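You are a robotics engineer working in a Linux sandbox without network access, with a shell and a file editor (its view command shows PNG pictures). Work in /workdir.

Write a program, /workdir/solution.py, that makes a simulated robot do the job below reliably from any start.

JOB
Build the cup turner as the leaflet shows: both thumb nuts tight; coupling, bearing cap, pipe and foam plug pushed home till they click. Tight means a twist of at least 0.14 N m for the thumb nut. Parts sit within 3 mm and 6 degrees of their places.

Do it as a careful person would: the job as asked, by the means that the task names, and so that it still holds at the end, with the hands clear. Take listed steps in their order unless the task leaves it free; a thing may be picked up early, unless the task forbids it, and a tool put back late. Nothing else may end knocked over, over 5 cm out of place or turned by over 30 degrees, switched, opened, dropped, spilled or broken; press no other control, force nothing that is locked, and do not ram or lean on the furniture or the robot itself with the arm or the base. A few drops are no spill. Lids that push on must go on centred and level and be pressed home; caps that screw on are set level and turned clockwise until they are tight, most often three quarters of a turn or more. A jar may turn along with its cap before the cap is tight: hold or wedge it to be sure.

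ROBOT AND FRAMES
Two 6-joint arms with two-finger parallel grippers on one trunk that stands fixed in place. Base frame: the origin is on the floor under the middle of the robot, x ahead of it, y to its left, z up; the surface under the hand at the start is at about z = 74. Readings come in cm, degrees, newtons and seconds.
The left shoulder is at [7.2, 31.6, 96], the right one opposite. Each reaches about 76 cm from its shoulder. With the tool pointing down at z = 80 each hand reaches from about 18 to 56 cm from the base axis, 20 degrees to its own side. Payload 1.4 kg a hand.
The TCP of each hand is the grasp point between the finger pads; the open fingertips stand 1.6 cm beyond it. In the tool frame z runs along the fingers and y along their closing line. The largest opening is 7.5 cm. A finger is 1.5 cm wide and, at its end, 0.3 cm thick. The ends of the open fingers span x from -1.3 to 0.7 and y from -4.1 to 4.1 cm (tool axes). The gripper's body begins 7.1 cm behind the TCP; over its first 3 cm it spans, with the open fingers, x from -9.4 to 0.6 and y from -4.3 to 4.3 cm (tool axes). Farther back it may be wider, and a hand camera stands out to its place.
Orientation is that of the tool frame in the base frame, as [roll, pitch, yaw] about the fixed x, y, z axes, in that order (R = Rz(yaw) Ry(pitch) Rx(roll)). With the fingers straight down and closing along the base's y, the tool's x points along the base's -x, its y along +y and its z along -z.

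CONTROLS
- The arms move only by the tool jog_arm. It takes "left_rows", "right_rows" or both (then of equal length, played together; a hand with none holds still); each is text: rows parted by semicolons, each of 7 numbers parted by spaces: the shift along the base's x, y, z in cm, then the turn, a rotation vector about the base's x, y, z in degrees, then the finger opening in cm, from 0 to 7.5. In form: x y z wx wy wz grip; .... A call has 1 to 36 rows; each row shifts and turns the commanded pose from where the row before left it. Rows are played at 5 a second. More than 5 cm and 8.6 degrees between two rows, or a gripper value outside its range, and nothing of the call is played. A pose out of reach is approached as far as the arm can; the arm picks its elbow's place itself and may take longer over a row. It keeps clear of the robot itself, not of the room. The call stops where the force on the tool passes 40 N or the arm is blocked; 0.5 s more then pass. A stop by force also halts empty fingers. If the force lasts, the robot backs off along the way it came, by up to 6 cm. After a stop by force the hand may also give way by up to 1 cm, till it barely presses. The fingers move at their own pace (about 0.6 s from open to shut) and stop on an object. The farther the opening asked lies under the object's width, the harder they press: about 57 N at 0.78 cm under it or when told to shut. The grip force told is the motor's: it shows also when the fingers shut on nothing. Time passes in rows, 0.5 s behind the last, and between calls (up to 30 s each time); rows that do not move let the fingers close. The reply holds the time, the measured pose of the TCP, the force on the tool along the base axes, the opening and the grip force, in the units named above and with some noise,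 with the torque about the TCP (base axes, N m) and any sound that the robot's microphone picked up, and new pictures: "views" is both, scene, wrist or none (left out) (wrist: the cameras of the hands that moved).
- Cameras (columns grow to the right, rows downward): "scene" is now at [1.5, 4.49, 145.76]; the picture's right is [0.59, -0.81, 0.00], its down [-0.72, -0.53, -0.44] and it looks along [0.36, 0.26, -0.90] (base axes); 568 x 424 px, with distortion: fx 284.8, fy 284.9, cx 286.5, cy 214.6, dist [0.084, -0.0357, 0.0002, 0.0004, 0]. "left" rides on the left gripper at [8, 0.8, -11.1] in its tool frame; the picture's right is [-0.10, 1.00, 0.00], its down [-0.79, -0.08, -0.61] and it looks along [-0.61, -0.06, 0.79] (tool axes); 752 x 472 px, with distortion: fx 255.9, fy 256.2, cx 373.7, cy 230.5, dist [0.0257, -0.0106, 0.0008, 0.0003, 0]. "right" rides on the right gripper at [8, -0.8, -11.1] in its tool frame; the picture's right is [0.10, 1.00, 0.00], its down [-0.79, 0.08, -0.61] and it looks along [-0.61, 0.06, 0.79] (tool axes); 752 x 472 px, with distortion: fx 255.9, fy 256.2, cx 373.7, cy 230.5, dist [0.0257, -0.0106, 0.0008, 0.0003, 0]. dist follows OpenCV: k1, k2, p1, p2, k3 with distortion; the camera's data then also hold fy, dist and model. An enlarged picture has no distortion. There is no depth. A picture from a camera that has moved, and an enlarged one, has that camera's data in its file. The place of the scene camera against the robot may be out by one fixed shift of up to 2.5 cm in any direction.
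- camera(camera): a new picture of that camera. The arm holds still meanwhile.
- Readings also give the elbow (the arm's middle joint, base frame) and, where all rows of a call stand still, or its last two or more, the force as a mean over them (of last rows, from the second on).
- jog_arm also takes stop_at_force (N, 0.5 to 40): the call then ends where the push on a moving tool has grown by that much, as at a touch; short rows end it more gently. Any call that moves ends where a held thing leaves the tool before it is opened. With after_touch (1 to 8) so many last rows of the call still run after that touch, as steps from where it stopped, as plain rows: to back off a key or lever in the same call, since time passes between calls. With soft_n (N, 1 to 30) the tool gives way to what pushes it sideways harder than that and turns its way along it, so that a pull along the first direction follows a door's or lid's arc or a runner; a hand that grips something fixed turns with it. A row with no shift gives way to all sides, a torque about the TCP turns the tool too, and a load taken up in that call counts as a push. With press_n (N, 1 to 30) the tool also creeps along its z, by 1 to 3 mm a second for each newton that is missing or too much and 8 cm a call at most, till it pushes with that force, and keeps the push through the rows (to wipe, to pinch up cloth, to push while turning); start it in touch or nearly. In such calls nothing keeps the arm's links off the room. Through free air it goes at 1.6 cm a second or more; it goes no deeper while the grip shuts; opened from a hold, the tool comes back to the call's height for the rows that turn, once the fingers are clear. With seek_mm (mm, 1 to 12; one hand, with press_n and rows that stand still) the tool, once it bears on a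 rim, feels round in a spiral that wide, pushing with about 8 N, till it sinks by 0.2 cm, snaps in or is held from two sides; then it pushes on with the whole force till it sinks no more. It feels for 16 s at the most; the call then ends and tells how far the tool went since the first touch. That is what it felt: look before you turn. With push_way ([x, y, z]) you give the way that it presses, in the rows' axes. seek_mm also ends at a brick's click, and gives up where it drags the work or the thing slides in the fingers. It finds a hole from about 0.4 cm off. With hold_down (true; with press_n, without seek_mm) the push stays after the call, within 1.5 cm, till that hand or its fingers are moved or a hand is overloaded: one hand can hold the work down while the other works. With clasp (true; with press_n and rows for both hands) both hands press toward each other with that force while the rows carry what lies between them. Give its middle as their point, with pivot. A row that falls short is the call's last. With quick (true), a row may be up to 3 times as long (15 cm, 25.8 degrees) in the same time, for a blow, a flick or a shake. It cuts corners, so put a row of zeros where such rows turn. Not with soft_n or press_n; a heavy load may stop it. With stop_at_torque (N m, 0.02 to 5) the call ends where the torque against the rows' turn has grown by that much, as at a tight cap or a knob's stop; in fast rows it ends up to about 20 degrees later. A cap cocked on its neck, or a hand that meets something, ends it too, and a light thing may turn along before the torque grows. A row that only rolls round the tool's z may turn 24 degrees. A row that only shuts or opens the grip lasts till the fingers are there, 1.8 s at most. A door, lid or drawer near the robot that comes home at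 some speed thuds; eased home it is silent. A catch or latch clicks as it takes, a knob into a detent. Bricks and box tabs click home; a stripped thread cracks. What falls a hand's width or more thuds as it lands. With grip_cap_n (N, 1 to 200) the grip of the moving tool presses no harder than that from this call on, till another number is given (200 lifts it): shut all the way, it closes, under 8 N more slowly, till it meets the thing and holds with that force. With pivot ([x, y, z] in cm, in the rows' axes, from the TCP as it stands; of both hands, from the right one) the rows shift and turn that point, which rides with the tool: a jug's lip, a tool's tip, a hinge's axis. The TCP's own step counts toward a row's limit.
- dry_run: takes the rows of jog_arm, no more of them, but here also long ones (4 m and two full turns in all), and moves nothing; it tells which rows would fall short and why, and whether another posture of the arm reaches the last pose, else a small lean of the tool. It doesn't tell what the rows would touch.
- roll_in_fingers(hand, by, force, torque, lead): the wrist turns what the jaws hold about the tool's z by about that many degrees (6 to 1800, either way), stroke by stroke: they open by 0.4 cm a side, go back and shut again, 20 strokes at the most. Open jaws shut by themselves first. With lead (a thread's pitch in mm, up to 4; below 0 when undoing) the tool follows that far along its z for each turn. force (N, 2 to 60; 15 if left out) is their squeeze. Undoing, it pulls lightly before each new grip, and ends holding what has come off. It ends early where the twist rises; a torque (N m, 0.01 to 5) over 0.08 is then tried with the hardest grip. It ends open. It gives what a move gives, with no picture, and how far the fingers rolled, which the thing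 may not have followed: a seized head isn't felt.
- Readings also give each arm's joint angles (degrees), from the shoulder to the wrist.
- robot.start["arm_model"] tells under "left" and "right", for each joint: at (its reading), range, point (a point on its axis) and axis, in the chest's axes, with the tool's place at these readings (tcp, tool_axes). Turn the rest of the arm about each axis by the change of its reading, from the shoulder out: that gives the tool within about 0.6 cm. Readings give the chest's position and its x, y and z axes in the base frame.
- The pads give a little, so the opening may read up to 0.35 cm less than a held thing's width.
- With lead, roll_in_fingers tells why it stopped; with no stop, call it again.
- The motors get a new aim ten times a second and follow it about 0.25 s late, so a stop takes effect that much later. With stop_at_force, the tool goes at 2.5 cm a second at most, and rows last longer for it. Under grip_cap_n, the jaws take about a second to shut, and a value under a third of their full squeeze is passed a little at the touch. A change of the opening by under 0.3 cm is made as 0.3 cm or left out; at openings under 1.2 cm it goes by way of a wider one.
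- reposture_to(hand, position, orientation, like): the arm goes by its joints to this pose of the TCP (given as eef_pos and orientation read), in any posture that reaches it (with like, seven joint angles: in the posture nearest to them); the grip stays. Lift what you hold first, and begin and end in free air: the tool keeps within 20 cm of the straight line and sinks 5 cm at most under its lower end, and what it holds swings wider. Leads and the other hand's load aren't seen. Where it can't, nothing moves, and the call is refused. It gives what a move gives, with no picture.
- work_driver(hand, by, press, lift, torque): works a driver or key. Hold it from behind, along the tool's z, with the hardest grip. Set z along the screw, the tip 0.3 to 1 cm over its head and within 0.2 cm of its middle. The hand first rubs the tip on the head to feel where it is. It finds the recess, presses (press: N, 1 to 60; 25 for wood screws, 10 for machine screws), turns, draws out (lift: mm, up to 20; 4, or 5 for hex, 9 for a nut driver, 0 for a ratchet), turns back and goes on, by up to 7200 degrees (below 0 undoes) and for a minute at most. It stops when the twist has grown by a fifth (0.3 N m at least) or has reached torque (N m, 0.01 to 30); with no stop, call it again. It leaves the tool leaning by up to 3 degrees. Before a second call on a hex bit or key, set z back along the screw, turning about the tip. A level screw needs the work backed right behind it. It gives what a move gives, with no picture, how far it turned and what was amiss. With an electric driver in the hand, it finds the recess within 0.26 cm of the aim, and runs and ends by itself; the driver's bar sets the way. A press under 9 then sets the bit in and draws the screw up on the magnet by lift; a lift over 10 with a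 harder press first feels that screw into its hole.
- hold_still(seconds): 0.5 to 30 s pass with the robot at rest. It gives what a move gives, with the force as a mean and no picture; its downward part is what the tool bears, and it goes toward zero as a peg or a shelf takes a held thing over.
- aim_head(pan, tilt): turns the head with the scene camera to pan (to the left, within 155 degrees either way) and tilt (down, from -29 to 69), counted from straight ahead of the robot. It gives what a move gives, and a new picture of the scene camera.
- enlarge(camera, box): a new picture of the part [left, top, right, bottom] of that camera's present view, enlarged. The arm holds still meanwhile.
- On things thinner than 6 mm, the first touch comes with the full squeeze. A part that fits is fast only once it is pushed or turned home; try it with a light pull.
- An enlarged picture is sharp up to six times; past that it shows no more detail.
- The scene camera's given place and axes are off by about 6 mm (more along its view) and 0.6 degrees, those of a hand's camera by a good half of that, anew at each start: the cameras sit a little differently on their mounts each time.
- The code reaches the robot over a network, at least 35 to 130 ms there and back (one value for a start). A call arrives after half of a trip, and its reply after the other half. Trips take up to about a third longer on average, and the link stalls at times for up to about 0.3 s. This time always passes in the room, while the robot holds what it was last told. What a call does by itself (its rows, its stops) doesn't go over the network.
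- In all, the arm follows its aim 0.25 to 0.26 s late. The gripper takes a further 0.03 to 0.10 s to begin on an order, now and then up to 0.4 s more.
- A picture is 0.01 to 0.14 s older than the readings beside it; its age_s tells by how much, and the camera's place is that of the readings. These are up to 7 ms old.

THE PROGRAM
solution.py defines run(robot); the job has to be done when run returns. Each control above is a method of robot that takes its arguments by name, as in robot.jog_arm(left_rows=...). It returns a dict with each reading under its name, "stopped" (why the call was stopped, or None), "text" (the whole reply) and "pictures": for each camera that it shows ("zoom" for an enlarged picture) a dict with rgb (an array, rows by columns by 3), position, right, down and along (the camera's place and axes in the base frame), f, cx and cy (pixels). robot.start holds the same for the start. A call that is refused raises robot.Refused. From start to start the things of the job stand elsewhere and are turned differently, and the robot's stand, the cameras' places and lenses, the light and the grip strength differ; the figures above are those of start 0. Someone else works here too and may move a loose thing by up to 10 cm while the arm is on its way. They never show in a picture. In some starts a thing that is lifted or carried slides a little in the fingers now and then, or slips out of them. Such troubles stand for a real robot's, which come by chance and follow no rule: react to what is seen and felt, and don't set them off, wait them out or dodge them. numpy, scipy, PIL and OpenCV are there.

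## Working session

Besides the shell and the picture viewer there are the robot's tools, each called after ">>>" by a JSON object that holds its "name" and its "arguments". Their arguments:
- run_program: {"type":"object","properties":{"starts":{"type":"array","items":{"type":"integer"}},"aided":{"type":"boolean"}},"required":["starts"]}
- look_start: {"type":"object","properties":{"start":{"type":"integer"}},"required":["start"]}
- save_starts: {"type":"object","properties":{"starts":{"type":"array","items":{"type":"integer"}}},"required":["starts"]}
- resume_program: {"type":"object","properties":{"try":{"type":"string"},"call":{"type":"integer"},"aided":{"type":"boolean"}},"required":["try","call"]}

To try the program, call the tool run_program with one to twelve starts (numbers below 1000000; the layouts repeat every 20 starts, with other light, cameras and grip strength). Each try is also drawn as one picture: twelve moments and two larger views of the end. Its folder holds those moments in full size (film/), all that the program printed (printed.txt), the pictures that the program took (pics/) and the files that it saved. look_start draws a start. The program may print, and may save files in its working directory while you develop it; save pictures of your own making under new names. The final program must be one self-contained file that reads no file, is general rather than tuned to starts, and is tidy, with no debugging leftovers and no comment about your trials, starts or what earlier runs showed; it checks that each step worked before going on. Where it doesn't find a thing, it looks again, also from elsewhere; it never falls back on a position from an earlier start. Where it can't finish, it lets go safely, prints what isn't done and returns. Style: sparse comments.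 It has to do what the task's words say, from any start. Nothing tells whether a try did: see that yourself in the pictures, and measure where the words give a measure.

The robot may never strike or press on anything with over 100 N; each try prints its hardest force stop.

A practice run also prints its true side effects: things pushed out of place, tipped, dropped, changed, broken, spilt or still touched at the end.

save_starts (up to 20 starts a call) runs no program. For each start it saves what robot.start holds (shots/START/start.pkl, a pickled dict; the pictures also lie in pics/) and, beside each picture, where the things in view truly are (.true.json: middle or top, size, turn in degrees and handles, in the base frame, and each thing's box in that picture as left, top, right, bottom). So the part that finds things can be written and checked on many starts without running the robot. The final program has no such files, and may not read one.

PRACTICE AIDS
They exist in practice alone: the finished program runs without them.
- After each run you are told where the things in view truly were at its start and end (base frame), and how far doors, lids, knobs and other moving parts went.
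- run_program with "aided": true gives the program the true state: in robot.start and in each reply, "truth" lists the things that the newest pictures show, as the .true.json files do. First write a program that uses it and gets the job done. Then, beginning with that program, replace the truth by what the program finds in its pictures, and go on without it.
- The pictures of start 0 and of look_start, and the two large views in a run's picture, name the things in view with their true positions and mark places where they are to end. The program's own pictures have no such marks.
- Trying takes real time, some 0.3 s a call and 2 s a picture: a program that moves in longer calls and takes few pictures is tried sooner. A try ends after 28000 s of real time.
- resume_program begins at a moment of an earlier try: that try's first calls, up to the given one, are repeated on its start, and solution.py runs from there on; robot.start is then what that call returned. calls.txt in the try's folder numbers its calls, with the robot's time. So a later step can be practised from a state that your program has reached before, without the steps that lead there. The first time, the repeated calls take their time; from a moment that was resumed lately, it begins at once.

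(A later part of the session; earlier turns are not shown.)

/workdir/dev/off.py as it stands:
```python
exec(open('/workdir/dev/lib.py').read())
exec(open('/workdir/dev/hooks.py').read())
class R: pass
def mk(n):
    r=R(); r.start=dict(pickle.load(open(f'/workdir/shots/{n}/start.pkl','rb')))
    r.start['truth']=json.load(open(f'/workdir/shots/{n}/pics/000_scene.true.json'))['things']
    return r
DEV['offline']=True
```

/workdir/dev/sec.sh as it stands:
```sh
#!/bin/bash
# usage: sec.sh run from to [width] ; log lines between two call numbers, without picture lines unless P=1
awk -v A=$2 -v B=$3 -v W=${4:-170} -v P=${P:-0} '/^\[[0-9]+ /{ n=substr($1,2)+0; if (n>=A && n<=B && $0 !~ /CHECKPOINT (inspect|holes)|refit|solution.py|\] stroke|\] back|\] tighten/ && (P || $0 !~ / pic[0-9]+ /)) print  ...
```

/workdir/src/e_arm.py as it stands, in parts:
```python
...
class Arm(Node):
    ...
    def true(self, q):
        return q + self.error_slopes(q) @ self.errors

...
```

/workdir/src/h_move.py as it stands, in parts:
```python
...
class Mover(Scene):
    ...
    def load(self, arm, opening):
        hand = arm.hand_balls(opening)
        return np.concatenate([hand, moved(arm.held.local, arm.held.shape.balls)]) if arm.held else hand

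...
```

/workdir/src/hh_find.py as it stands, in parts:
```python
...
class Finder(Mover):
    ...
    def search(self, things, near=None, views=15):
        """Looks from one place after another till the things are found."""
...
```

```bash
cd /workdir; dev/sec.sh 042_start31 478 524 150 | grep -v "again\|hold \[" | head -50; echo; dev/sec.sh 042_start28 480 560 150 | grep -v "again\|hold \[" | head -60; ls runs/042_start22/film
```

```text
[478 1107s] fed 0.13 [-0.1 -1.8 0.3] [0.35 0.11 0.13]
[479 1109s] press 5 0.64 [ 0.24 -0.12 -0. ] [1.6 1.2 3.6] None
[480 1110s] press 7 0.64 [ 0.19 -0.11 -0. ] [1.4 3. 5.8] None
[481 1112s] press 9 0.70 [ 0.04 -0.05 -0. ] [0.9 1.6 8.1] None
[482 1113s] press 11 0.75 [ 0.09 -0.11 -0. ] [0.3 0.2 8.4] None
[483 1115s] press 13 0.82 [-0.09 -0.18 0. ] [-2.5 -4.2 9.5] None
[484 1116s] press 15 0.82 [-0.02 -0.13 0. ] [ 0.5 0.5 12.4] None
[485 1118s] press 17 0.85 [-0.05 -0.13 0. ] [ 0.4 3.2 16.3] None
[486 1120s] press 19 0.91 [ 0.05 -0.33 0. ] [-0.7 0.2 16.8] None
[487 1121s] press 21 0.93 [-0.03 -0.26 0. ] [-0.1 0.5 19.2] None
[488 1123s] press 23 1.12 [-0.1 -0.43 0. ] [ 0.2 1.3 21.9] None
[489 1124s] jog_arm right hand out of reach, approached as far as the arm can: row 1 (row 1: the arm would meet the robot's body; short by 1.4 cm 
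[489 1124s] press 25 1.19 [-0.15 -0.41 0. ] [ 0.7 -0.1 23.2] None
[490 1124s] jog_arm right hand out of reach, approached as far as the arm can: row 1 (row 1: the arm would meet the robot's body; short by 2.0 cm 
[490 1124s] press 27 1.19 [-0.15 -0.4 0. ] [-0.1 -0.3 22.2] None
[491 1125s] jog_arm right hand out of reach, approached as far as the arm can: row 1 (row 1: the arm would meet the robot's body; short by 1.9 cm 
[491 1125s] press 29 1.19 [-0.15 -0.4 0. ] [ 0.4 0.6 23.6] None
[498 1138s] press 5 -0.24 [ 0.14 -0.04 -0. ] [-0.9 -0.3 0.2] None
[499 1139s] press 7 -0.23 [ 0.07 -0.07 0. ] [0.1 1.4 1.6] None
[500 1141s] press 9 -0.17 [ 0.08 -0.28 0.01] [-0.2 3.5 3.4] None
[501 1142s] press 9 0.67 [-0.06 -0.46 0.03] [-0.4 0.9 5.2] None
[502 1144s] press 11 0.70 [-0.11 -0.18 0.01] [0.1 0.2 6.2] None
[503 1146s] press 13 0.73 [-0.21 -0.08 0.01] [1.6 3.7 8.2] None
[504 1147s] press 15 0.79 [-0.21 -0.19 0.02] [-0.6 -0.9 9.1] None
[505 1149s] press 17 0.83 [-0.09 -0.32 0.02] [-1.4 -2.5 11.1] None
[506 1150s] press 19 0.86 [-0.08 -0.33 0.02] [-2.6 -2.7 11.3] None
[507 1152s] press 21 0.91 [-0.15 -0.52 0.03] [-2.4 -2.9 13.2] None
[508 1154s] press 23 0.96 [-0.12 -0.59 0.04] [-2.2 -3.4 15.8] None
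[509 1155s] press 25 1.09 [-0.13 -0.7 0.04] [ 0.8 3.9 20.2] None
[510 1156s] jog_arm right hand out of reach, approached as far as the arm can: row 1 (row 1: the arm would meet the robot's body; short by 0.4 cm 
[510 1156s] press 27 1.09 [-0.16 -0.62 0.04] [-3.1 -2.9 21.6] None
[511 1157s] jog_arm right hand out of reach, approached as far as the arm can: row 1 (row 1: the arm would meet the robot's body; short by 1.9 cm 
[511 1157s] press 29 1.10 [-0.15 -0.61 0.04] [-2.8 -2.1 21.9] None
[512 1158s] jog_arm right hand out of reach, approached as far as the arm can: row 1 (row 1: the arm would meet the robot's body; short by 1.9 cm 
[512 1158s] press 31 1.10 [-0.15 -0.62 0.04] [-2.5 -1.6 22.2] None
[519 1168s] press 5 -1.19 [ 0.36 0.68 -0.06] [ 1.2 3.1 -0.6] None
[520 1170s] press 7 -1.40 [-0.04 -0.3 0.02] [1.2 1.9 0. ] None
[521 1172s] press 9 -1.23 [-0.23 -0.48 0.04] [0.5 1.9 0.5] None
[522 1173s] press 9 -0.26 [-0.32 -0.42 0.04] [1.1 1.9 1.7] None
[523 1175s] press 11 -0.17 [-0.21 -0.25 0.02] [1.7 4.4 4.8] None
[524 1176s] press 13 -0.11 [-0.21 -0.37 0.03] [-2.2 -4. 5.2] None

[483 1166s] gripped bearing cap 1.20 1.05 [ 0.13 0.01 -0.04 0.15 -0.16 -0.05]
[486 1176s] ways bearing cap target (0 1) ((4.65 right False))
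[498 1211s] try 0 [0. 0. 0.] 1.07
[499 1213s] fed 0.10 [2. 0.4 0.6] [ 0.25 -0.14 0.1 ]
[500 1215s] press 5 0.70 [-0.11 -0.04 0. ] [0.4 1.9 4.2] None
[501 1216s] press 7 0.78 [-0.14 -0.06 0. ] [0.9 3.1 7. ] None
[502 1218s] press 9 0.83 [-0.17 -0.1 0. ] [-0.4 -1.7 7.1] None
[503 1220s] press 11 0.88 [-0.18 -0.14 0. ] [-1.4 -2.5 7.8] None
[504 1221s] press 13 0.94 [-0.19 -0.23 0. ] [-1.9 -3.8 10.2] None
[505 1223s] press 15 0.95 [-0.17 -0.13 0. ] [-1. 0.2 13.2] None
[506 1224s] press 17 1.00 [-0.25 -0.24 0. ] [-1.3 -0.9 14.5] None
[507 1226s] press 19 1.05 [-0.23 -0.2 0. ] [-0.2 1.4 19.1] None
[508 1228s] press 21 1.15 [-0.24 -0.25 0. ] [-2.3 -1.3 19.6] None
[509 1229s] press 23 1.33 [-0.3 -0.37 0. ] [-1.1 0.3 21.8] None
[510 1231s] press 25 1.36 [-0.34 -0.22 0.01] [-0.4 -0.6 24.6] None
[511 1233s] press 27 1.47 [-0.34 -0.31 0.01] [-1.1 0.4 27.4] None
[512 1234s] jog_arm stopped in row 5 (right hand): the arm was blocked (hand on something outside)
[512 1234s] press 29 0.57 [ 0.26 0.04 -0. ] [1.5 3.1 2.9] None
[516 1239s] press 5 0.75 [-0.03 -0.18 0. ] [-3. -5.7 3.6] None
[517 1241s] press 7 0.83 [-0.1 -0.08 0. ] [-2.1 -5. 6.7] None
[518 1242s] press 9 0.86 [-0.05 -0.06 0. ] [-1. -0.5 11.1] None
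[519 1244s] press 11 0.89 [-0.06 -0.07 0. ] [ 0.2 1.8 13.7] None
[520 1245s] press 13 0.97 [-0.15 -0.12 0. ] [-1.5 -3.5 13.2] None
[521 1247s] press 15 1.02 [-0.2 -0.14 0. ] [-1.6 -1.2 16.8] None
[522 1249s] press 17 1.08 [-0.21 -0.17 0. ] [-2.7 -2.1 18.1] None
[523 1250s] press 19 1.18 [-0.24 -0.2 0. ] [-0.9 -1.1 21.2] None
[524 1252s] press 21 1.34 [-0.26 -0.24 0. ] [-3.4 -1.8 22.7] None
[525 1254s] press 23 1.40 [-0.31 -0.23 0.01] [-0.2 -0.5 26.8] None
[526 1255s] press 23 1.97 [-0.36 -0.34 0.01] [-3.2 -3.8 25.9] None
[527 1256s] jog_arm stopped in row 1 (right hand): the arm was blocked (hand on something outside)
[527 1256s] press 25 0.54 [ 0.17 0.03 -0. ] [-0.5 1.4 3.4] None
[528 1258s] press 25 1.87 [-0.36 -0.3 0.01] [-0.7 0.3 28. ] None
[529 1259s] jog_arm stopped in row 3 (right hand): the arm was blocked (hand on something outside)
[529 1259s] press 27 0.58 [-0.07 -0.39 0. ] [-2.2 -6.5 0.1] None
[530 1261s] jog_arm stopped in row 6 (right hand): the arm was blocked (hand on something outside)
[530 1261s] press 29 0.82 [ 0.02 -0.16 -0. ] [-0.1 -1. 3. ] None
[531 1263s] jog_arm stopped in row 6 (right hand): the arm was blocked (hand on something outside)
[531 1263s] press 31 0.95 [-0.08 -0.34 0. ] [-1.9 -4.2 1.6] None
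[535 1273s] press 5 0.49 [ 0. 0.13 -0. ] [-0.4 1.6 7.5] None
[536 1275s] press 7 0.52 [-0. 0.06 -0. ] [1.6 1.4 6.3] None
[537 1276s] press 9 0.62 [-0.15 0.11 0. ] [-0.6 -0.7 9.4] None
[538 1278s] press 11 0.63 [-0.09 0.05 0. ] [ 0.4 1. 10.8] None
[539 1280s] press 13 0.73 [-0.1 0.01 0. ] [ 0.3 0.7 14.8] None
[540 1281s] press 15 0.79 [-0.18 -0.01 0. ] [ 0. 1.2 17.2] None
[541 1283s] press 17 0.87 [-0.17 -0.05 0. ] [-0.2 1. 17.6] None
[542 1284s] press 19 1.02 [-0.22 -0.13 0. ] [-0.2 -0.4 20.1] None
[543 1286s] press 21 1.06 [-0.24 -0.13 0. ] [-3.2 -3.9 21. ] None
[544 1288s] press 23 1.20 [-0.31 -0.2 0.01] [ 0.2 1.5 25.7] None
[545 1289s] press 23 1.63 [-0.35 -0.28 0.01] [-1.6 -3.3 25.6] None
[546 1291s] press 25 1.85 [-0.35 -0.29 0.01] [-3.2 -3.8 26.4] None
[547 1292s] jog_arm stopped in row 3 (right hand): the arm was blocked (hand on something outside)
[547 1292s] press 27 0.50 [ 0.24 0.05 -0. ] [0. 3.5 4.8] None
[548 1294s] jog_arm stopped in row 8 (right hand): the arm was blocked (hand on something outside)
[548 1294s] press 29 0.50 [ 0.15 0.15 -0. ] [0.4 1.6 3.3] None
[549 1296s] jog_arm stopped in row 6 (right hand): the arm was blocked (hand on something outside)
[549 1296s] press 31 0.58 [ 0.14 0.09 -0. ] [0.2 1. 2.7] None
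[550 1297s] jog_arm stopped in row 6 (right hand): the arm was blocked (hand on something outside)
[550 1297s] press 33 0.80 [-0.02 -0.06 0. ] [-1.2 -2.4 0.9] None
[550 1297s] TROUBLE the bearing cap does not click
[551 1299s] ways bearing cap target (0 1) ()
00_0s.png
01_38s.png
02_85s.png
03_151s.png
04_249s.png
05_397s.png
06_560s.png
07_741s.png
08_916s.png
09_1140s.png
10_1404s.png
11_1653s.png
```

```bash
cd /workdir; cat dev/p1.py; cat src/i_plan.py; python - <<'E'
import json,glob,numpy as np
for s in range(20):
    f=glob.glob(f'shots/{s}/*scene*.true.json')+glob.glob(f'shots/{s}/pics/*scene*.true.json')
    t=json.load(open(f[0]))
    t=t if isinstance(t,list) else t.get('things',t)
    print(s,' '.join(f"{x['name'].split()[0]}({x['centre'][0]:.0f},{x['centre'][1]:.0f},{x.get('yaw',0):.0f})" for x in t if 'base' in x['name'] or 'board' in x['name']))
E
```

```text
# offline plan of the whole job
exec(open('/workdir/dev/ts.py').read())
_say=say
def say(*a): pass
def stance_cost(s, f, *a):
    out=[]
    def touch(arm,node,point,way,turns,opening):
        try: out.append(f'{s.stance(arm,node,point,way,turns,opening)[0]:.0f}')
        except Trouble as t: out.append('FAIL')
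    s.touch=touch; f(*a); return out[0] if out else ''
def plan(n):
    s=truth_scene(n); b=s.base; t0=time.time()
    for k in range(3):
        m = s.base_move()
        if not m: break
        b.local=inv(s.table.T)@m[2]
    line=f'{n} {b.T[:2,3].round()} {heading(b.T[:3,0]):.0f} '
    def step(th, way, picks, fitters):
        way=way or any(picks.values()) and s.way(th,picks,outlet:=s.shelf(th,fitters),s.arms)
        if not way:
            f=next(s.sweeps(th),None)
            if not f: return f'NONE{[len(p) for p in picks.values()]},'
            T=shifted(th.T,f[3])
            if th.shape.slant(T)>7: T=pose((*T[:2,3],74.65))
            s.put(th,th.parent,T,np.zeros(6)); return f'nudge{nm(f[0])}{f[3][:2].round()},'
        if way.meeting:
            a=s.other(way.arm); g,t,_=(st:=outlet(a,th,[way.meeting.taken])).cheapest(); place=st.places[t]
        else: place=way.place
        s.put(th,s.under(th,place[:3,3],0)[0],place,np.zeros(6))
        return f'shelf{nm(way.arm)}{"x"*bool(way.meeting)}{way.cost:.0f}{place[:2,3].round()},'
    for th in s.strays():
        if norm((th.T-b.T)[:2,3])<26:
            for k in range(3):
                if s.handy(th): break
                line+=f'EARLY {nm(th)}:'+step(th,None,{a:s.picks(a,th) for a in s.arms},s.arms)+' '
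    for name in SEATS:
        th=s.things[name]; t1=time.time(); fitters=[s.right] if name=='pipe' else s.arms; txt=''
        for k in range(3):
            picks={a:s.picks(a,th) for a in s.arms}
            way=s.way(th,picks,s.target,fitters)
            if way: break
            txt+=step(th,None,picks,fitters)
        arm=s.right
        if way:
            arm=s.other(way.arm) if way.meeting else way.arm
            txt+=f'{nm(way.arm)}{"x"*bool(way.meeting)}{way.cost:.0f}'
        if SEATS[name].force and name!='foam plug': txt+='b'+stance_cost(s,s.brace,arm,th)
        s.put(th,s.things[SEATS[name].host],s.seat(th)[0],np.zeros(6)); th.fitted=True
        if name=='foam plug': txt+='p'+stance_cost(s,s.on_axis,s.right,th,2.8)+'b'+stance_cost(s,s.brace,s.right,th)
        if 'nut' in name: txt+='s'+'/'.join(f'{-np.diff(s.swing(a,th))[0]}' for a in s.arms)
        line+=f'{nm(th)}:{txt}'+(f'({time.time()-t1:.0f}s)' if time.time()-t1>8 else '')+' '
    print(line,f'{time.time()-t0:.0f}s',flush=True)
for n in map(int,sys.argv[1:]): plan(n)


# ---------------------------------------------------------------- choosing grips

class Station:
    """Where an arm may grip a thing that stands at one of the places, and that comes or leaves by the shift way."""

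    def __init__(self, arm, grips, places, way, room, margins, push=None):
        self.arm, self.grips, self.places, self.room = arm, grips, places, room
        self.way, self.margins = way, margins
        self.poses = self.places @ np.array([grip.T for grip in self.grips]).reshape(-1, 1, 4, 4)
        self.rough = np.full(self.poses.shape[:2], np.inf)
        down = self.poses[..., 2, 2] < 0.3
        poses = self.poses[down]
        ease = np.min([arm.ease(P) for P in (poses, shifted(poses, way), poses @ BACK_OFF)], 0)
        cost = (angle(poses[:, :3, 2], -Z) / 35) ** 2 + 14 / np.maximum(ease, 1)
        if push is not None:
            cost += np.abs(arm.give(arm.readings_for(poses), poses[:, :3, 3], push)).max(1) / 4
        self.rough[down] = np.where(ease > 3.5, cost, np.inf)

    def check(self, g, t):
        """The added cost of a tight place, and the opening that fits there."""
        arm, P = self.arm, self.poses[g, t]
        poses = np.array([P, P @ pose((0, 0, -1.5)), P @ BACK_OFF, shifted(P, self.way / 2), shifted(P, self.way)])
        for k, margin in enumerate(self.margins):
            opening = min(self.grips[g].width + 2 * margin, WIDEST)
            hand, least = arm.hand_balls(opening), np.inf
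            for T in poses:
                least = min(least, self.room.clearance(moved(T, hand), 1.5))
                if least < 0.1:
                    break
            else:
                least = min(least, self.room.clearance(arm.link_balls(arm.inverse(P)), 2.5) - 1,
                            *(TRUNK.clearance(moved(T, hand)) for T in arm.forward(arm.readings_for(poses[::2]))))
            if least >= 0.1:
                return 0.45 / (least + 0.1) + 0.8 * k, opening
        return np.inf, None

    def serve(self, g):
        """The best place for one grip, and the grip with its cost and opening there."""
        place, grip = None, self.grips[g]._replace(cost=np.inf)
        for t in np.argsort(self.rough[g])[:12]:
            cost = self.grips[g].cost + self.rough[g, t]
            if cost + 0.3 >= grip.cost:
                break
            extra, opening = self.check(g, t)
            if cost + extra < grip.cost:
                place, grip = t, grip._replace(cost=cost + extra, opening=opening)
        return place, grip

    def offers(self):
        return [(place, grip) for place, grip in map(self.serve, range(len(self.grips))) if place is not None]

    def cheapest(self):
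        """The number of the cheapest grip with its place and its data there, if any grip serves."""
        found = None, None, Grip(None, None, np.inf)
        bounds = [grip.cost + rough.min(initial=np.inf) + 0.3 for grip, rough in zip(self.grips, self.rough)]
        for g in np.argsort(bounds):
            if bounds[g] >= found[2].cost:
                break
            found = min(found, (g, *self.serve(g)), key=lambda entry: entry[2].cost)
        return found


Meeting = namedtuple('Meeting', 'cost given taken T')
SPINS = np.array([pose(R=R) for R in Rotation.random(3000, random_state=0).as_matrix()])
VENUES = np.array(list(itertools.product((32, 39, 46), (-10, 0, 10, 20), (13, 18, 24))))


def hand_gap(giver, given, taker, taken):
    """The least distance between two hands while one takes a thing over from the other."""
    held, hand, least = giver.outline(given.width + 0.8), taker.hand_balls(taken.opening), np.inf
    for back, away in ((0, 0), (1.5, 0), (4.5, 0), (0, 1.5), (0, 4.5)):
        least = min(least, held.clearance(moved(pose(away * Z) @ inv(given.T) @ taken.T @ pose(-back * Z), hand), 1))
        if least < 0.15:
            break
    return least


def venue(hands, level):
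    """The cost and pose of a thing at which two hands, each given as arm, grip and room, can hold it together."""
    cost = sum((angle(SPINS[:, :3, :3] @ grip.T[:3, 2], (0.3, 0.65 * arm.sign, -0.7)) / 45) ** 2 for arm, grip, _ in hands)
    spins = np.argsort(cost)[:200]
    poses = shifted(np.repeat(SPINS[spins, None], len(VENUES), 1), VENUES + level * Z).reshape(-1, 4, 4)
    cost = (cost[spins, None] + VENUES[:, 2] / 6 + np.abs(VENUES[:, 0] - 40) / 10).ravel()
    for arm, grip, _ in hands:
        ease = np.minimum(arm.ease(poses @ grip.T), arm.ease(poses @ grip.T @ BACK_OFF))
        cost += np.where(ease > 6, 14 / np.maximum(ease, 1), np.inf)
    for k in np.argsort(cost)[:min(np.isfinite(cost).sum(), 60)]:
        gaps = []
        for (arm, grip, room), (other, opposite, _) in (hands, hands[::-1]):
            T, links = poses[k] @ grip.T @ pose(-2 * Z), Solids(other.link_blocks(other.inverse(poses[k] @ opposite.T)))
            rows = np.concatenate([moved(T, arm.hand_balls(grip.width + 1)), arm.link_balls(arm.inverse(T))])
            gaps += [room.clearance(rows), links.clearance(rows), TRUNK.clearance(moved(T, arm.body_balls))]
        if min(gaps) > 2.5:
            return cost[k], poses[k]
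    return np.inf, None


def meeting(shape, giver, picks, taker, takes, rooms, level):
    """The cheapest way to pass a thing from a hand with one of the picks to a hand with one of the takes."""
    takes = [grip._replace(T=twin @ grip.T, opening=min(grip.width + 1.3, WIDEST)) for grip in takes for twin in shape.twins]
    best, tried = Meeting(np.inf, None, None, None), 0
    if not picks or not takes:
        return best
    spreads = angle(np.array([grip.T[:3, 2] for grip in picks])[:, None], np.array([grip.T[:3, 2] for grip in takes]))
    costs = np.add.outer([grip.cost for grip in picks], [grip.cost for grip in takes]) + ((spreads - 105) / 60) ** 2
    costs[spreads < 55] = np.inf
    for i, j in zip(*np.unravel_index(np.argsort(costs, axis=None)[:6000], costs.shape)):
        if costs[i, j] + 5 >= best.cost or tried > 40:
            break
        least = hand_gap(giver, picks[i], taker, takes[j])
        if least >= 0.15 and costs[i, j] + 0.6 / least + 4.4 < best.cost:
            tried += 1
            cost, T = venue([(giver, picks[i], rooms[giver]), (taker, takes[j], rooms[taker])], level)
            best = min(best, Meeting(costs[i, j] + 0.6 / least + cost, picks[i], takes[j], T), key=lambda m: m.cost)
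    return best
0 turner(32,30,-90) motor(31,62,-89) pipe(30,-0,-91)
1 turner(35,9,97) motor(29,43,-95) pipe(33,-22,-85)
2 turner(51,11,-85) pipe(44,-20,-86) motor(46,42,-102)
3 turner(26,19,-88) pipe(33,-12,-88) motor(28,53,-92)
4 turner(34,25,-173) pipe(30,-2,-83) motor(31,62,-90)
5 turner(32,20,-90) pipe(30,-10,-92) motor(34,52,-87)
6 turner(36,25,-96) pipe(42,-6,-88) motor(42,58,-104)
7 turner(35,22,125) motor(36,51,-90) pipe(39,-10,-99)
8 turner(36,18,-172) pipe(38,-15,-97) motor(38,43,-100)
9 turner(39,25,-79) pipe(34,-5,-92) motor(30,56,-88)
10 turner(45,11,113) pipe(45,-20,-95) motor(45,42,-88)
11 turner(29,10,-11) motor(32,49,-103) pipe(34,-16,-92)
12 turner(39,20,-86) motor(37,51,-91) pipe(40,-11,-93)
13 turner(46,19,-63) pipe(42,-12,-90) motor(45,52,-95)
14 turner(37,30,96) pipe(38,-1,-91) motor(39,61,-85)
15 turner(42,17,13) pipe(44,-12,-92) motor(42,46,-84)
16 turner(41,10,-93) pipe(38,-21,-84) motor(39,42,-90)
17 turner(33,29,88) pipe(38,-0,-87) motor(40,60,-82)
18 turner(39,23,-95) pipe(32,-6,-92) motor(34,56,-97)
19 turner(36,24,158) pipe(34,-8,-96) motor(39,52,-91)
```

```bash
cd /workdir; grep -n "CHECKPOINT coupling" runs/042_start{20,25,26,29,28,22,31,36}/log.txt | cut -c1-80; n=$(grep "CHECKPOINT coupling" runs/042_start29/log.txt | sed 's/\[\([0-9]*\).*/\1/'); dev/sec.sh 042_start29 $n $((n+62)) 190 | grep -v "again\|hold \[" | head -50
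```

```text
runs/042_start20/log.txt:255:[347 781s] CHECKPOINT coupling
runs/042_start25/log.txt:247:[345 802s] CHECKPOINT coupling
runs/042_start26/log.txt:281:[403 906s] CHECKPOINT coupling
runs/042_start29/log.txt:330:[459 1145s] CHECKPOINT coupling
runs/042_start28/log.txt:262:[384 900s] CHECKPOINT coupling
runs/042_start22/log.txt:285:[406 876s] CHECKPOINT coupling
runs/042_start31/log.txt:239:[346 780s] CHECKPOINT coupling
runs/042_start36/log.txt:298:[437 974s] CHECKPOINT coupling
[459 1145s] second nut sits [-0.01 -0.01 -0.07 -0.05 -0.64 0. ]
[459 1145s] CHECKPOINT coupling
[459 1145s] ways coupling target (8 14) ((7.49 left False))
[468 1166s] gripped coupling 2.70 2.59 [-0.06 -0.12 0.11 -0.03 -0.09 -0.01]
[469 1168s] lifted [-2.9 3.6 -0.3] [-0.19 0.11 0.79 0.4 0.41 0. ]
[470 1170s] ways coupling target (1 0) ((4.95 left False))
[477 1190s] try 0 [0. 0. 0.] 1.56
[478 1193s] fed 0.35 [-0.9 -2.5 0.2] [ 0.35 -0. 0.21]
[478 1193s] touch 6.14 [-0.13 0.56 -0.82] [ 0.16 -0.8 -0.58]
[483 1208s] press 5 0.77 [0.11 0.02 0.23] [ 2.5 -4.1 1.7] ([ 0.5 0.6 10.9] [ 0.11 0.18 0.19 0.05 -0.11 -0.25])
[484 1210s] press 7 1.00 [0.07 0.01 0.27] [ 1.6 -5. 2. ] ([ 3.1 2.7 14.8] [ 0.05 0.19 0.17 -0.15 -0.14 -0.26])
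[485 1212s] press 9 1.24 [0.02 0. 0.29] [ 1.6 -7. 3.2] ([ 2.6 0.8 17.1] [ 0.05 0.13 0.07 -0.15 -0.15 -0.26])
[486 1213s] press 9 1.57 [0.03 0. 0.33] [ 1.2 -9.3 4.5] ([ 0.6 -0.8 17.9] [-0.07 0.04 0.01 -0.38 0.06 -0.39])
[487 1215s] press 11 1.62 [0.07 0.01 0.33] [ 3.4 -11.6 5.2] ([ 1.4 -0.5 18.3] [ 0.05 -0.03 0. -0.38 0.06 -0.49])
[488 1216s] press 13 1.79 [-0. -0. 0.34] [ 0.8 -13.2 4.6] ([-0.6 -1. 20.4] [-0.15 -0.08 -0.12 -0.72 0.24 -0.43])
[489 1219s] jog_arm stopped in row 5 (right hand): the arm was blocked (hand on something outside)
[489 1219s] press 15 0.86 [0.11 0.02 0.27] [-1. -1.1 -1.4] ([2.5 3.6 1.3] [ 0.17 0.74 0.41 1.73 0.14 -0.25])
[490 1220s] jog_arm stopped in row 6 (right hand): the arm was blocked (hand on something outside)
[490 1220s] press 17 0.88 [0.07 0.01 0.2 ] [ 0.1 -2. -1.9] ([-0.5 1.3 2. ] [ 0.16 0.78 0.39 1.88 0.42 -0.46])
[491 1222s] jog_arm stopped in row 7 (right hand): the arm was blocked (hand on something outside)
[491 1222s] press 19 0.90 [0.08 0.02 0.21] [-0.9 0. -2.1] ([-1.4 -1.1 1.2] [ 0.05 0.89 0.37 1.3 0.3 -0.28])
[492 1224s] jog_arm stopped in row 6 (right hand): the arm was blocked (hand on something outside)
[492 1224s] press 21 0.93 [0.1 0.02 0.2 ] [-0.1 -1.6 -0.2] ([-2.9 -3.1 1.4] [ 0.11 1.01 0.52 1.17 -0.06 -0.12])
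[493 1226s] jog_arm stopped in row 6 (right hand): the arm was blocked (hand on something outside)
[493 1226s] press 23 0.95 [0.12 0.02 0.21] [ 1.2 -1.2 -1.5] ([-2.1 -1.5 0.3] [ 0.1 0.9 0.53 0.66 -0.09 -0.08])
[494 1228s] jog_arm stopped in row 6 (right hand): the arm was blocked (hand on something outside)
[494 1228s] press 25 0.98 [0.12 0.02 0.19] [-3. -1.8 1.4] ([-2.4 -4.1 -0.3] [ 0.27 0.69 0.47 0.37 -0.06 -0.63])
[495 1229s] jog_arm stopped in row 6 (right hand): the arm was blocked (hand on something outside)
[495 1229s] press 27 0.84 [0.14 0.03 0.17] [ 0.7 -1. 1.4] ([-3.8 -4.2 2.5] [ 0.18 0.39 0.37 -0.2 0.24 -0.55])
[499 1238s] press 3 0.86 [-0.04 -0. 0.15] [ 0.2 -5.6 1.8] ([ 3.7 3.5 12.8] [ 0.26 0.1 0.19 -0.84 -0.56 -1.04])
[500 1239s] press 5 1.03 [-0.02 0. 0.2 ] [ 0.5 -7.2 4.4] ([ 2. 2.1 12.9] [ 0.22 0.1 0.18 -0.74 -0.54 -1.13])
[501 1241s] press 7 1.18 [0.05 0.02 0.22] [ 1.4 -9.7 6.9] ([ 1. 1.3 15.8] [ 0.17 0.04 0.09 -1.28 -0.3 -1.42])
[502 1243s] press 9 1.36 [0. 0.01 0.28] [ 3.1 -11.6 6.7] ([ 3.6 2.6 19.3] [ 0.09 -0.07 -0.03 -1.49 -0.25 -1.47])
[503 1244s] press 11 1.50 [0.02 0.01 0.3 ] [ 2.1 -14.6 7.2] ([ 1.6 0.9 21. ] [-0.01 -0.21 -0.21 -2.13 -0.03 -1.56])
[504 1246s] press 13 1.63 [0.03 0.01 0.32] [ 3.1 -15.5 8.7] ([ 2.7 2.8 23.9] [ 0.01 -0.28 -0.24 -2.43 -0.09 -1.57])
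[505 1248s] jog_arm stopped in row 5 (right hand): the arm was blocked (hand on something outside)
[505 1248s] press 15 0.57 [0.07 0.02 0.24] [-0.6 -1.6 -2.3] ([1.6 2.2 0.2] [ 0.35 0.46 0.4 0.11 -0.12 -1.63])
[506 1250s] jog_arm stopped in row 8 (right hand): the arm was blocked (hand on something outside)
[506 1250s] press 17 0.53 [0.05 0.01 0.12] [-0.6 -1.4 0.7] ([ 0.1 -0.2 1.2] [ 0.47 0.47 0.38 0.68 0.07 -1.85])
[507 1252s] jog_arm stopped in row 7 (right hand): the arm was blocked (hand on something outside)
[507 1252s] press 19 0.54 [0.04 0.01 0.12] [-0.3 -1.6 1.6] ([-1.1 -2.1 0.1] [ 0.11 0.65 0.33 0.88 0.11 -1.64])
[508 1254s] jog_arm stopped in row 6 (right hand): the arm was blocked (hand on something outside)
[508 1254s] press 21 0.38 [0.05 0.01 0.08] [ 1.3 -0.1 -0.6] ([-3.8 -3. 0.2] [ 0.05 0.62 0.26 -0.08 0.33 -1.28])
[509 1255s] jog_arm stopped in row 6 (right hand): the arm was blocked (hand on something outside)
[509 1255s] press 23 0.54 [0.06 0.02 0.16] [-0.5 -2. 0.5] ([-2.2 -2. 0.5] [ 0.16 0.52 0.48 -0.41 -0.17 -0.78])
[510 1257s] jog_arm stopped in row 6 (right hand): the arm was blocked (hand on something outside)
[510 1257s] press 25 0.53 [0.05 0.01 0.17] [-0.5 -2.1 0.5] ([-1.9 -2.7 0.6] [ 0.39 0.46 0.58 -0.63 -0.55 -1.02])
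[511 1259s] jog_arm stopped in row 6 (right hand): the arm was blocked (hand on something outside)
[511 1259s] press 27 0.55 [0.04 0.01 0.17] [-0.2 -3.1 0.5] ([-1.4 -3. 1.3] [ 0.48 0.08 0.42 -1.55 -0.45 -1.67])
[512 1260s] jog_arm stopped in row 6 (right hand): the arm was blocked (hand on something outside)
```

```bash
cd /workdir; dev/sec.sh 042_start28 402 424 190 | grep -v "again\|hold \[" | head -30;  echo; dev/sec.sh 042_start31 660 740 190 | grep -v "again\|hold \[" | head -50
```

```text
[402 957s] try 0 [0. 0. 0.] 1.53
[403 959s] fed 0.62 [ 0.2 -2.6 0.9] [ 0.62 -0.02 0.93]
[403 959s] touch 4.99 [ 0.17 -0.92 -0.35] [ 0.76 -0.11 0.65]
[407 972s] press 5 -0.27 [0.08 0.03 0.72] [-1.2 -3.4 1.1] ([ 1. 2.8 -2. ] [-0.1 -0.04 0.1 -0.12 0.79 0.31])
[408 973s] press 7 -0.22 [0.05 0.03 0.73] [-0.1 -4.8 2.9] ([0.3 3.5 0.8] [-0.11 -0.08 0.12 -0.26 0.9 0.27])
[409 975s] press 9 -0.16 [0.09 0.03 0.72] [ 0. -6.4 3.3] ([ 0.2 5.5 -0.2] [-0.08 -0.13 0.12 -0.6 1.14 0.54])
[410 976s] press 11 -0.06 [0.13 0.02 0.59] [ 0.3 -5.6 5.1] ([-1.3 5.6 0. ] [-0.09 -0.12 0.09 -0.67 1.24 0.37])
[411 978s] press 13 0.02 [0.13 0.01 0.49] [ -2.6 -15.6 4.7] ([ 1.3 10.2 -0.4] [-0.1 -0.15 0.08 -0.78 1.55 0.34])
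[412 980s] press 15 0.07 [0.1 0.02 0.48] [ -2.7 -17.4 5.1] ([ 0.3 11.1 -1.9] [-0.12 -0.17 0.08 -0.64 1.44 0.27])
[413 981s] press 17 0.16 [0.06 0.02 0.58] [ -1.7 -16.1 4.5] ([ 0.2 13. -1.1] [-0.12 -0.17 0.07 -0.77 1.65 0.34])
[414 983s] press 19 0.22 [0.04 0.02 0.59] [ -1.5 -18.7 5. ] ([ 0.7 12.2 0. ] [-0.1 -0.19 0.06 -0.72 1.44 0.1 ])
[415 985s] press 21 0.33 [0.07 0.02 0.59] [ -3.5 -23.3 6.4] ([-0.2 15.6 -0.1] [-0.1 -0.18 0.03 -0.72 1.44 0.21])
[416 986s] press 23 0.45 [0.07 0.02 0.58] [ -5.5 -28. 6.4] ([ 0.9 19.7 -0.9] [-0.17 -0.26 0.02 -1.03 2.07 0.17])
[417 987s] jog_arm stopped in row 2 (right hand): the force on the tool passed its limit at 40 N (the readings are from after the stop)
[417 987s] press 25 -1.20 [-0.25 -0. -0.34] [-1.7 -3.4 -0.5] ([0.3 0.3 0. ] [ 0.46 0.03 0.13 -1.15 0.79 1.27])
[418 990s] jog_arm heard: snap | stopped in row 9 (right hand): the arm was blocked
[418 990s] press 25 0.44 [-0.1 0.01 -0.02] [ 0. -2.9 -1.6] ([-0.3 -0.5 0. ] [ 0.68 0.06 0.1 -1.08 -0.21 1.71])
[423 995s] coupling sits [-0.03 -0.06 -0.07 2.76 -0.09 0.07]
[423 995s] CHECKPOINT bush
[423 995s] ways bush target (0 60) ((3.31 right False))

[661 1438s] gripped pipe 2.14 2.00 [-0.21 -0.06 0.02 -0.01 0.04 -0.01]
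[662 1440s] lifted [ 0.7 0. -1. ] [-0.29 0.02 0.79 -0.2 0.39 0.1 ]
[663 1441s] ways pipe target (0 1) ((5.70 right False))
[671 1456s] try 0 [0. 0. 0.] 8.87
[672 1459s] fed 7.84 [-0.2 -1.3 -0.1] [ 7.84 -0.41 -0.11]
[673 1462s] try 1 [-0. 0.08 -0.09] 8.73
[674 1465s] fed 7.85 [ 1.1 -0.1 0.8] [ 7.84 -0.12 -0.14]
[675 1467s] try 2 [ 0. -0.16 0.01] 8.71
[676 1470s] fed 6.86 [ 0.2 -0.6 -1.4] [ 6.86 -0.19 0.23]
[677 1475s] fed 2.09 [-3.2 -3.8 -1.1] [2.09 0. 0.18]
[684 1489s] try 0 [0. 0. 0.] 2.02
[685 1492s] fed 0.32 [ 0. -0.5 -1.8] [0.31 0.07 0.1 ]
[685 1492s] touch 3.71 [ 0.28 -0.89 -0.35] [ 0.13 -0.32 0.94]
[689 1504s] press 3 1.29 [-0.04 -0. 0.1 ] [-1.1 -3. 0.6] ([ 0.9 2.5 -0.1] [ 0.25 0.01 -0.23 -0.48 0.19 0.48])
[690 1505s] press 5 1.38 [-0.1 -0.01 0.14] [ 2.2 -2. 0.9] ([ 0.6 4.4 -2.2] [ 0.19 -0.06 -0.19 -0.29 0.33 0.58])
[691 1507s] press 7 1.47 [-0.12 -0.01 0.13] [-2.6 -7.9 -0.3] ([-1.8 3.1 0.6] [ 0.12 -0.09 -0.08 -0.25 0.07 0.25])
[692 1508s] press 9 1.55 [-0.13 -0.01 0.16] [ 1.4 -6.1 2.1] ([ 0.5 6.5 -1.7] [ 0.11 -0.06 -0.09 -0.52 0.37 0.33])
[693 1510s] press 11 1.68 [-0.14 -0.01 0.16] [-0.1 -7.6 1.3] ([-0.1 6. 0.7] [ 0.17 -0.06 -0.1 -0.29 0.29 0.39])
[694 1512s] press 13 1.82 [-0.2 -0.02 0.19] [ -1.9 -12.2 -0.2] ([-0.1 9.6 -1.6] [ 0.05 -0.12 -0.08 -0.33 0.44 0.32])
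[695 1513s] jog_arm heard: snap
[695 1513s] press 15 1.96 [-0.23 -0.02 0.21] [ 2.1 -11.3 3.1] ([-0.1 11.7 -0.5] [ 0.07 -0.19 -0.12 -0.81 0.46 0.48])
[703 1523s] pipe sits [ 0.09 -0.16 0.09 0.31 -0.03 -0.07]
[703 1523s] CHECKPOINT foam plug
[703 1523s] ways foam plug target (2 1) ((6.71 left False) (6.36 right False))
[713 1546s] gripped foam plug 5.60 4.40 [-0.07 0.07 0.02 0.01 -0.01 0.03]
[714 1548s] lifted [ 0.4 -0.2 0.1] [-0.21 -0.13 0.88 -0.3 0.4 -0.07]
[715 1550s] ways foam plug target (0 1) ((5.53 right False))
[723 1565s] try 0 [0. 0. 0.] 3.71
[724 1569s] fed -0.15 [ 1.3 1.3 -0.2] [-0.16 0.12 0.28]
[728 1573s] foam plug sits [-0.1 0.62 0.03 -1.23 -0.43 -0.96]
[728 1573s] touch 3.49 [-0.05 0.86 -0.51] [-0.7 0.33 0.63]
[731 1583s] touch 4.10 [ 0.28 -0.91 -0.32] [0.76 0.01 0.65]
[735 1594s] press 3 0.05 [-0.05 -0. 0.17] [-0.1 -3.7 -0.3] ([-0.5 1.8 -1.2] [ 0.01 0.12 -0.17 -0.46 0.34 0.44])
[736 1596s] press 5 0.14 [-0.06 -0. -0.14] [ 0.6 -3.9 -0.1] ([-0.3 3.6 -0.7] [ 0.1 0.19 -0.16 -0.39 -0.25 0.84])
[737 1597s] jog_arm heard: snap
[737 1597s] press 7 0.26 [-0.14 -0.01 -0.23] [-0.9 -5.5 -0.2] ([ 1. 4. -0.6] [ 0.11 0.17 0.07 -0.26 -0.36 0.68])
```

```bash
cd /workdir; cat dev/blk.py; python - <<'E'
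import pickle
L=pickle.load(open('runs/042_start28/log.pkl','rb'))
for k in (415,416,417):
    n,a,r=L[k-1]; print(k,n,r['text'][:1200] if k==417 else (r['left_ft_force'],r['right_ft_force'])); print()
E
```

```text
exec(open('/workdir/dev/off.py').read())
import re
def rp(r,s): return pose(r[s+'_eef_pos'],Rotation.from_euler('xyz',r[s+'_orientation'],degrees=True).as_matrix())
def cmds(run):
    L=pickle.load(open(f'/workdir/runs/{run}/log.pkl','rb')); st=pickle.load(open(f'/workdir/runs/{run}/start.pkl','rb'))
    C={s:rp(st,s) for s in ('left','right')}; prev=st
    for i,(n,k,r) in enumerate(L):
        if n!='jog_arm': continue
        m=re.search(r'row (\d+)',r['stopped'] or ''); info={}
        for s in C:
            if s+'_rows' in k:
                rows=[list(map(float,x.split())) for x in k[s+'_rows'].split(';')]
                for x in rows[:int(m[1]) if m else None]: C[s]=nudged(C[s],np.array(x[:6]))
                g=gap(rp(prev if m else r,s),C[s]); info[s]=(norm(g[:3]),norm(g[3:]),len(rows),(prev if m else r)[s+'_ft_force'])
                if m: C[s]=rp(r,s)
        yield i+1,r['stopped'],info,r,k
        prev=r
if __name__=='__main__':
  for run in sys.argv[1:]:
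    last=None; top=(0,)
    for i,stop,info,r,k in cmds(run):
        if stop and 'torque' not in stop and not (last and last[1]):
            s='left' if 'left' in stop else 'right'
            print(run,i,stop[8:70],'| now %.1f %.0f n%d'%info[s][:3],info[s][3],'| before','%.1f %.0f'%last[2][s][:2] if s in last[2] else '')
        if not stop:
            top=max([top]+[(round(v[0],1),round(v[1]),i,s,v[3]) for s,v in info.items()])
        last=(i,stop,info)
    print('  max free',top)
415 jog_arm ([-0.2, 15.6, -0.1], [-3.5, -23.3, 6.4])

416 jog_arm ([0.9, 19.7, -0.9], [-5.5, -28.0, 6.4])

417 jog_arm t: 987.2
left_eef_pos: [39.69, 28.33, 84.3]
left_orientation: [113.0, -42.9, -4.8]
left_ft_force: [0.3, 0.3, 0.0]
left_moment: [0.02, -0.07, 0.08]
left_gripper_width: 0.0
left_grasp_force: 40.6
left_joint angles: [-27.5, 50.5, 0.0, 110.9, 61.6, 23.0, 89.4]
left_elbow: [25.81, 40.3, 112.8]
right_eef_pos: [38.51, 19.66, 84.93]
right_orientation: [-146.9, 19.2, -80.3]
right_ft_force: [-1.7, -3.4, -0.5]
right_moment: [-0.1, 0.02, 0.02]
right_gripper_width: 2.58
right_grasp_force: 55.7
right_joint angles: [63.6, 57.4, 0.0, 56.9, 31.2, 106.2, -35.4]
right_elbow: [16.81, -8.32, 110.2]
left joints allow a turn about the tool's z of: [210.0, -20.0]
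right joints allow a turn about the tool's z of: [150.0, -80.0]
chest position: [-0.01, -0.02, 96.0]
chest axes: [[1.0, 0.0001, 0.0001], [-0.0001, 1.0, 0.0], [-0.0001, 0.0, 1.0]]
head pan, tilt: [19.0, 62.3]
stops so far: 1, the hardest at 40 N
stopped in row 2 (right hand): the force on the tool passed its limit at 40 N (the readings are from after the stop); the commanded pose is now the measured one
```

```bash
cd /workdir; python - <<'E'
import glob,re
for f in sorted(glob.glob('runs/0[34]*/log.txt')):
    cur=None; out=[]
    for l in open(f):
        m=re.search(r'ways (.*) target',l)
        if m: cur=m[1]
        if cur in('coupling','pipe','foam plug'):
            if '] fed' in l: out.append(cur[0]+':'+re.sub(r' +',' ',l.split('fed ')[1].strip()))
            elif 'snap' in l: out.append('SNAP')
            elif 'TROUBLE' in l: out.append('T')
    if out: print(f[5:-8],' | '.join(out[:9]))
E
```

```text
041_start11 c:0.53 [ 2.5 0.8 -2.2] [ 0.53 -0.04 0.22] | SNAP
041_start16 c:0.38 [-0.3 -2.2 -3.2] [ 0.38 -0.1 0.34] | SNAP
042_start20 c:0.35 [ 0.6 -2.2 0.9] [0.35 0.07 0.22] | T | c:-0.24 [ 0.2 0.1 -1.9] [-0.25 -0.68 -0.05] | T | T | T | T
042_start22 c:0.35 [-1.9 -4.2 -2.1] [ 0.35 -0.03 0.26] | SNAP
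042_start25 c:0.37 [ 0.3 -2.2 -0.4] [0.37 0.09 0.1 ] | T | c:-0.07 [-0.6 -0.9 -1.7] [-0.08 0.15 0.42] | T | c:-0.13 [-0.4 -0.5 -0.1] [-0.13 -0.13 0.05] | T | c:0.40 [ 0.6 -3.4 -1.2] [0.4 0.08 0.1 ] | T | T
042_start26 c:0.38 [-2. -3.1 -0.8] [0.38 0.03 0.15] | T | c:-0.41 [-0.4 -0.4 0. ] [-0.41 0.04 0.14] | T | T | T
042_start28 c:0.62 [ 0.2 -2.6 0.9] [ 0.62 -0.02 0.93] | SNAP
042_start29 c:0.35 [-0.9 -2.5 0.2] [ 0.35 -0. 0.21] | T | c:0.32 [ 1. -3. 2.3] [0.32 0.03 0.16] | T | c:0.31 [-0.6 -2.5 0. ] [0.31 0.01 0.13] | T | c:0.36 [ 3.1 -3.5 1.4] [0.36 0.01 0.21] | T
042_start31 c:0.45 [-2.1 -5.3 -2.3] [0.45 0.07 0.33] | SNAP | p:7.84 [-0.2 -1.3 -0.1] [ 7.84 -0.41 -0.11] | p:7.85 [ 1.1 -0.1 0.8] [ 7.84 -0.12 -0.14] | p:6.86 [ 0.2 -0.6 -1.4] [ 6.86 -0.19 0.23] | p:2.09 [-3.2 -3.8 -1.1] [2.09 0. 0.18] | p:0.32 [ 0. -0.5 -1.8] [0.31 0.07 0.1 ] | SNAP | f:-0.15 [ 1.3 1.3 -0.2] [-0.16 0.12 0.28]
042_start36 c:0.42 [-0.4 -3. -1.5] [0.42 0.04 0.33] | SNAP
```

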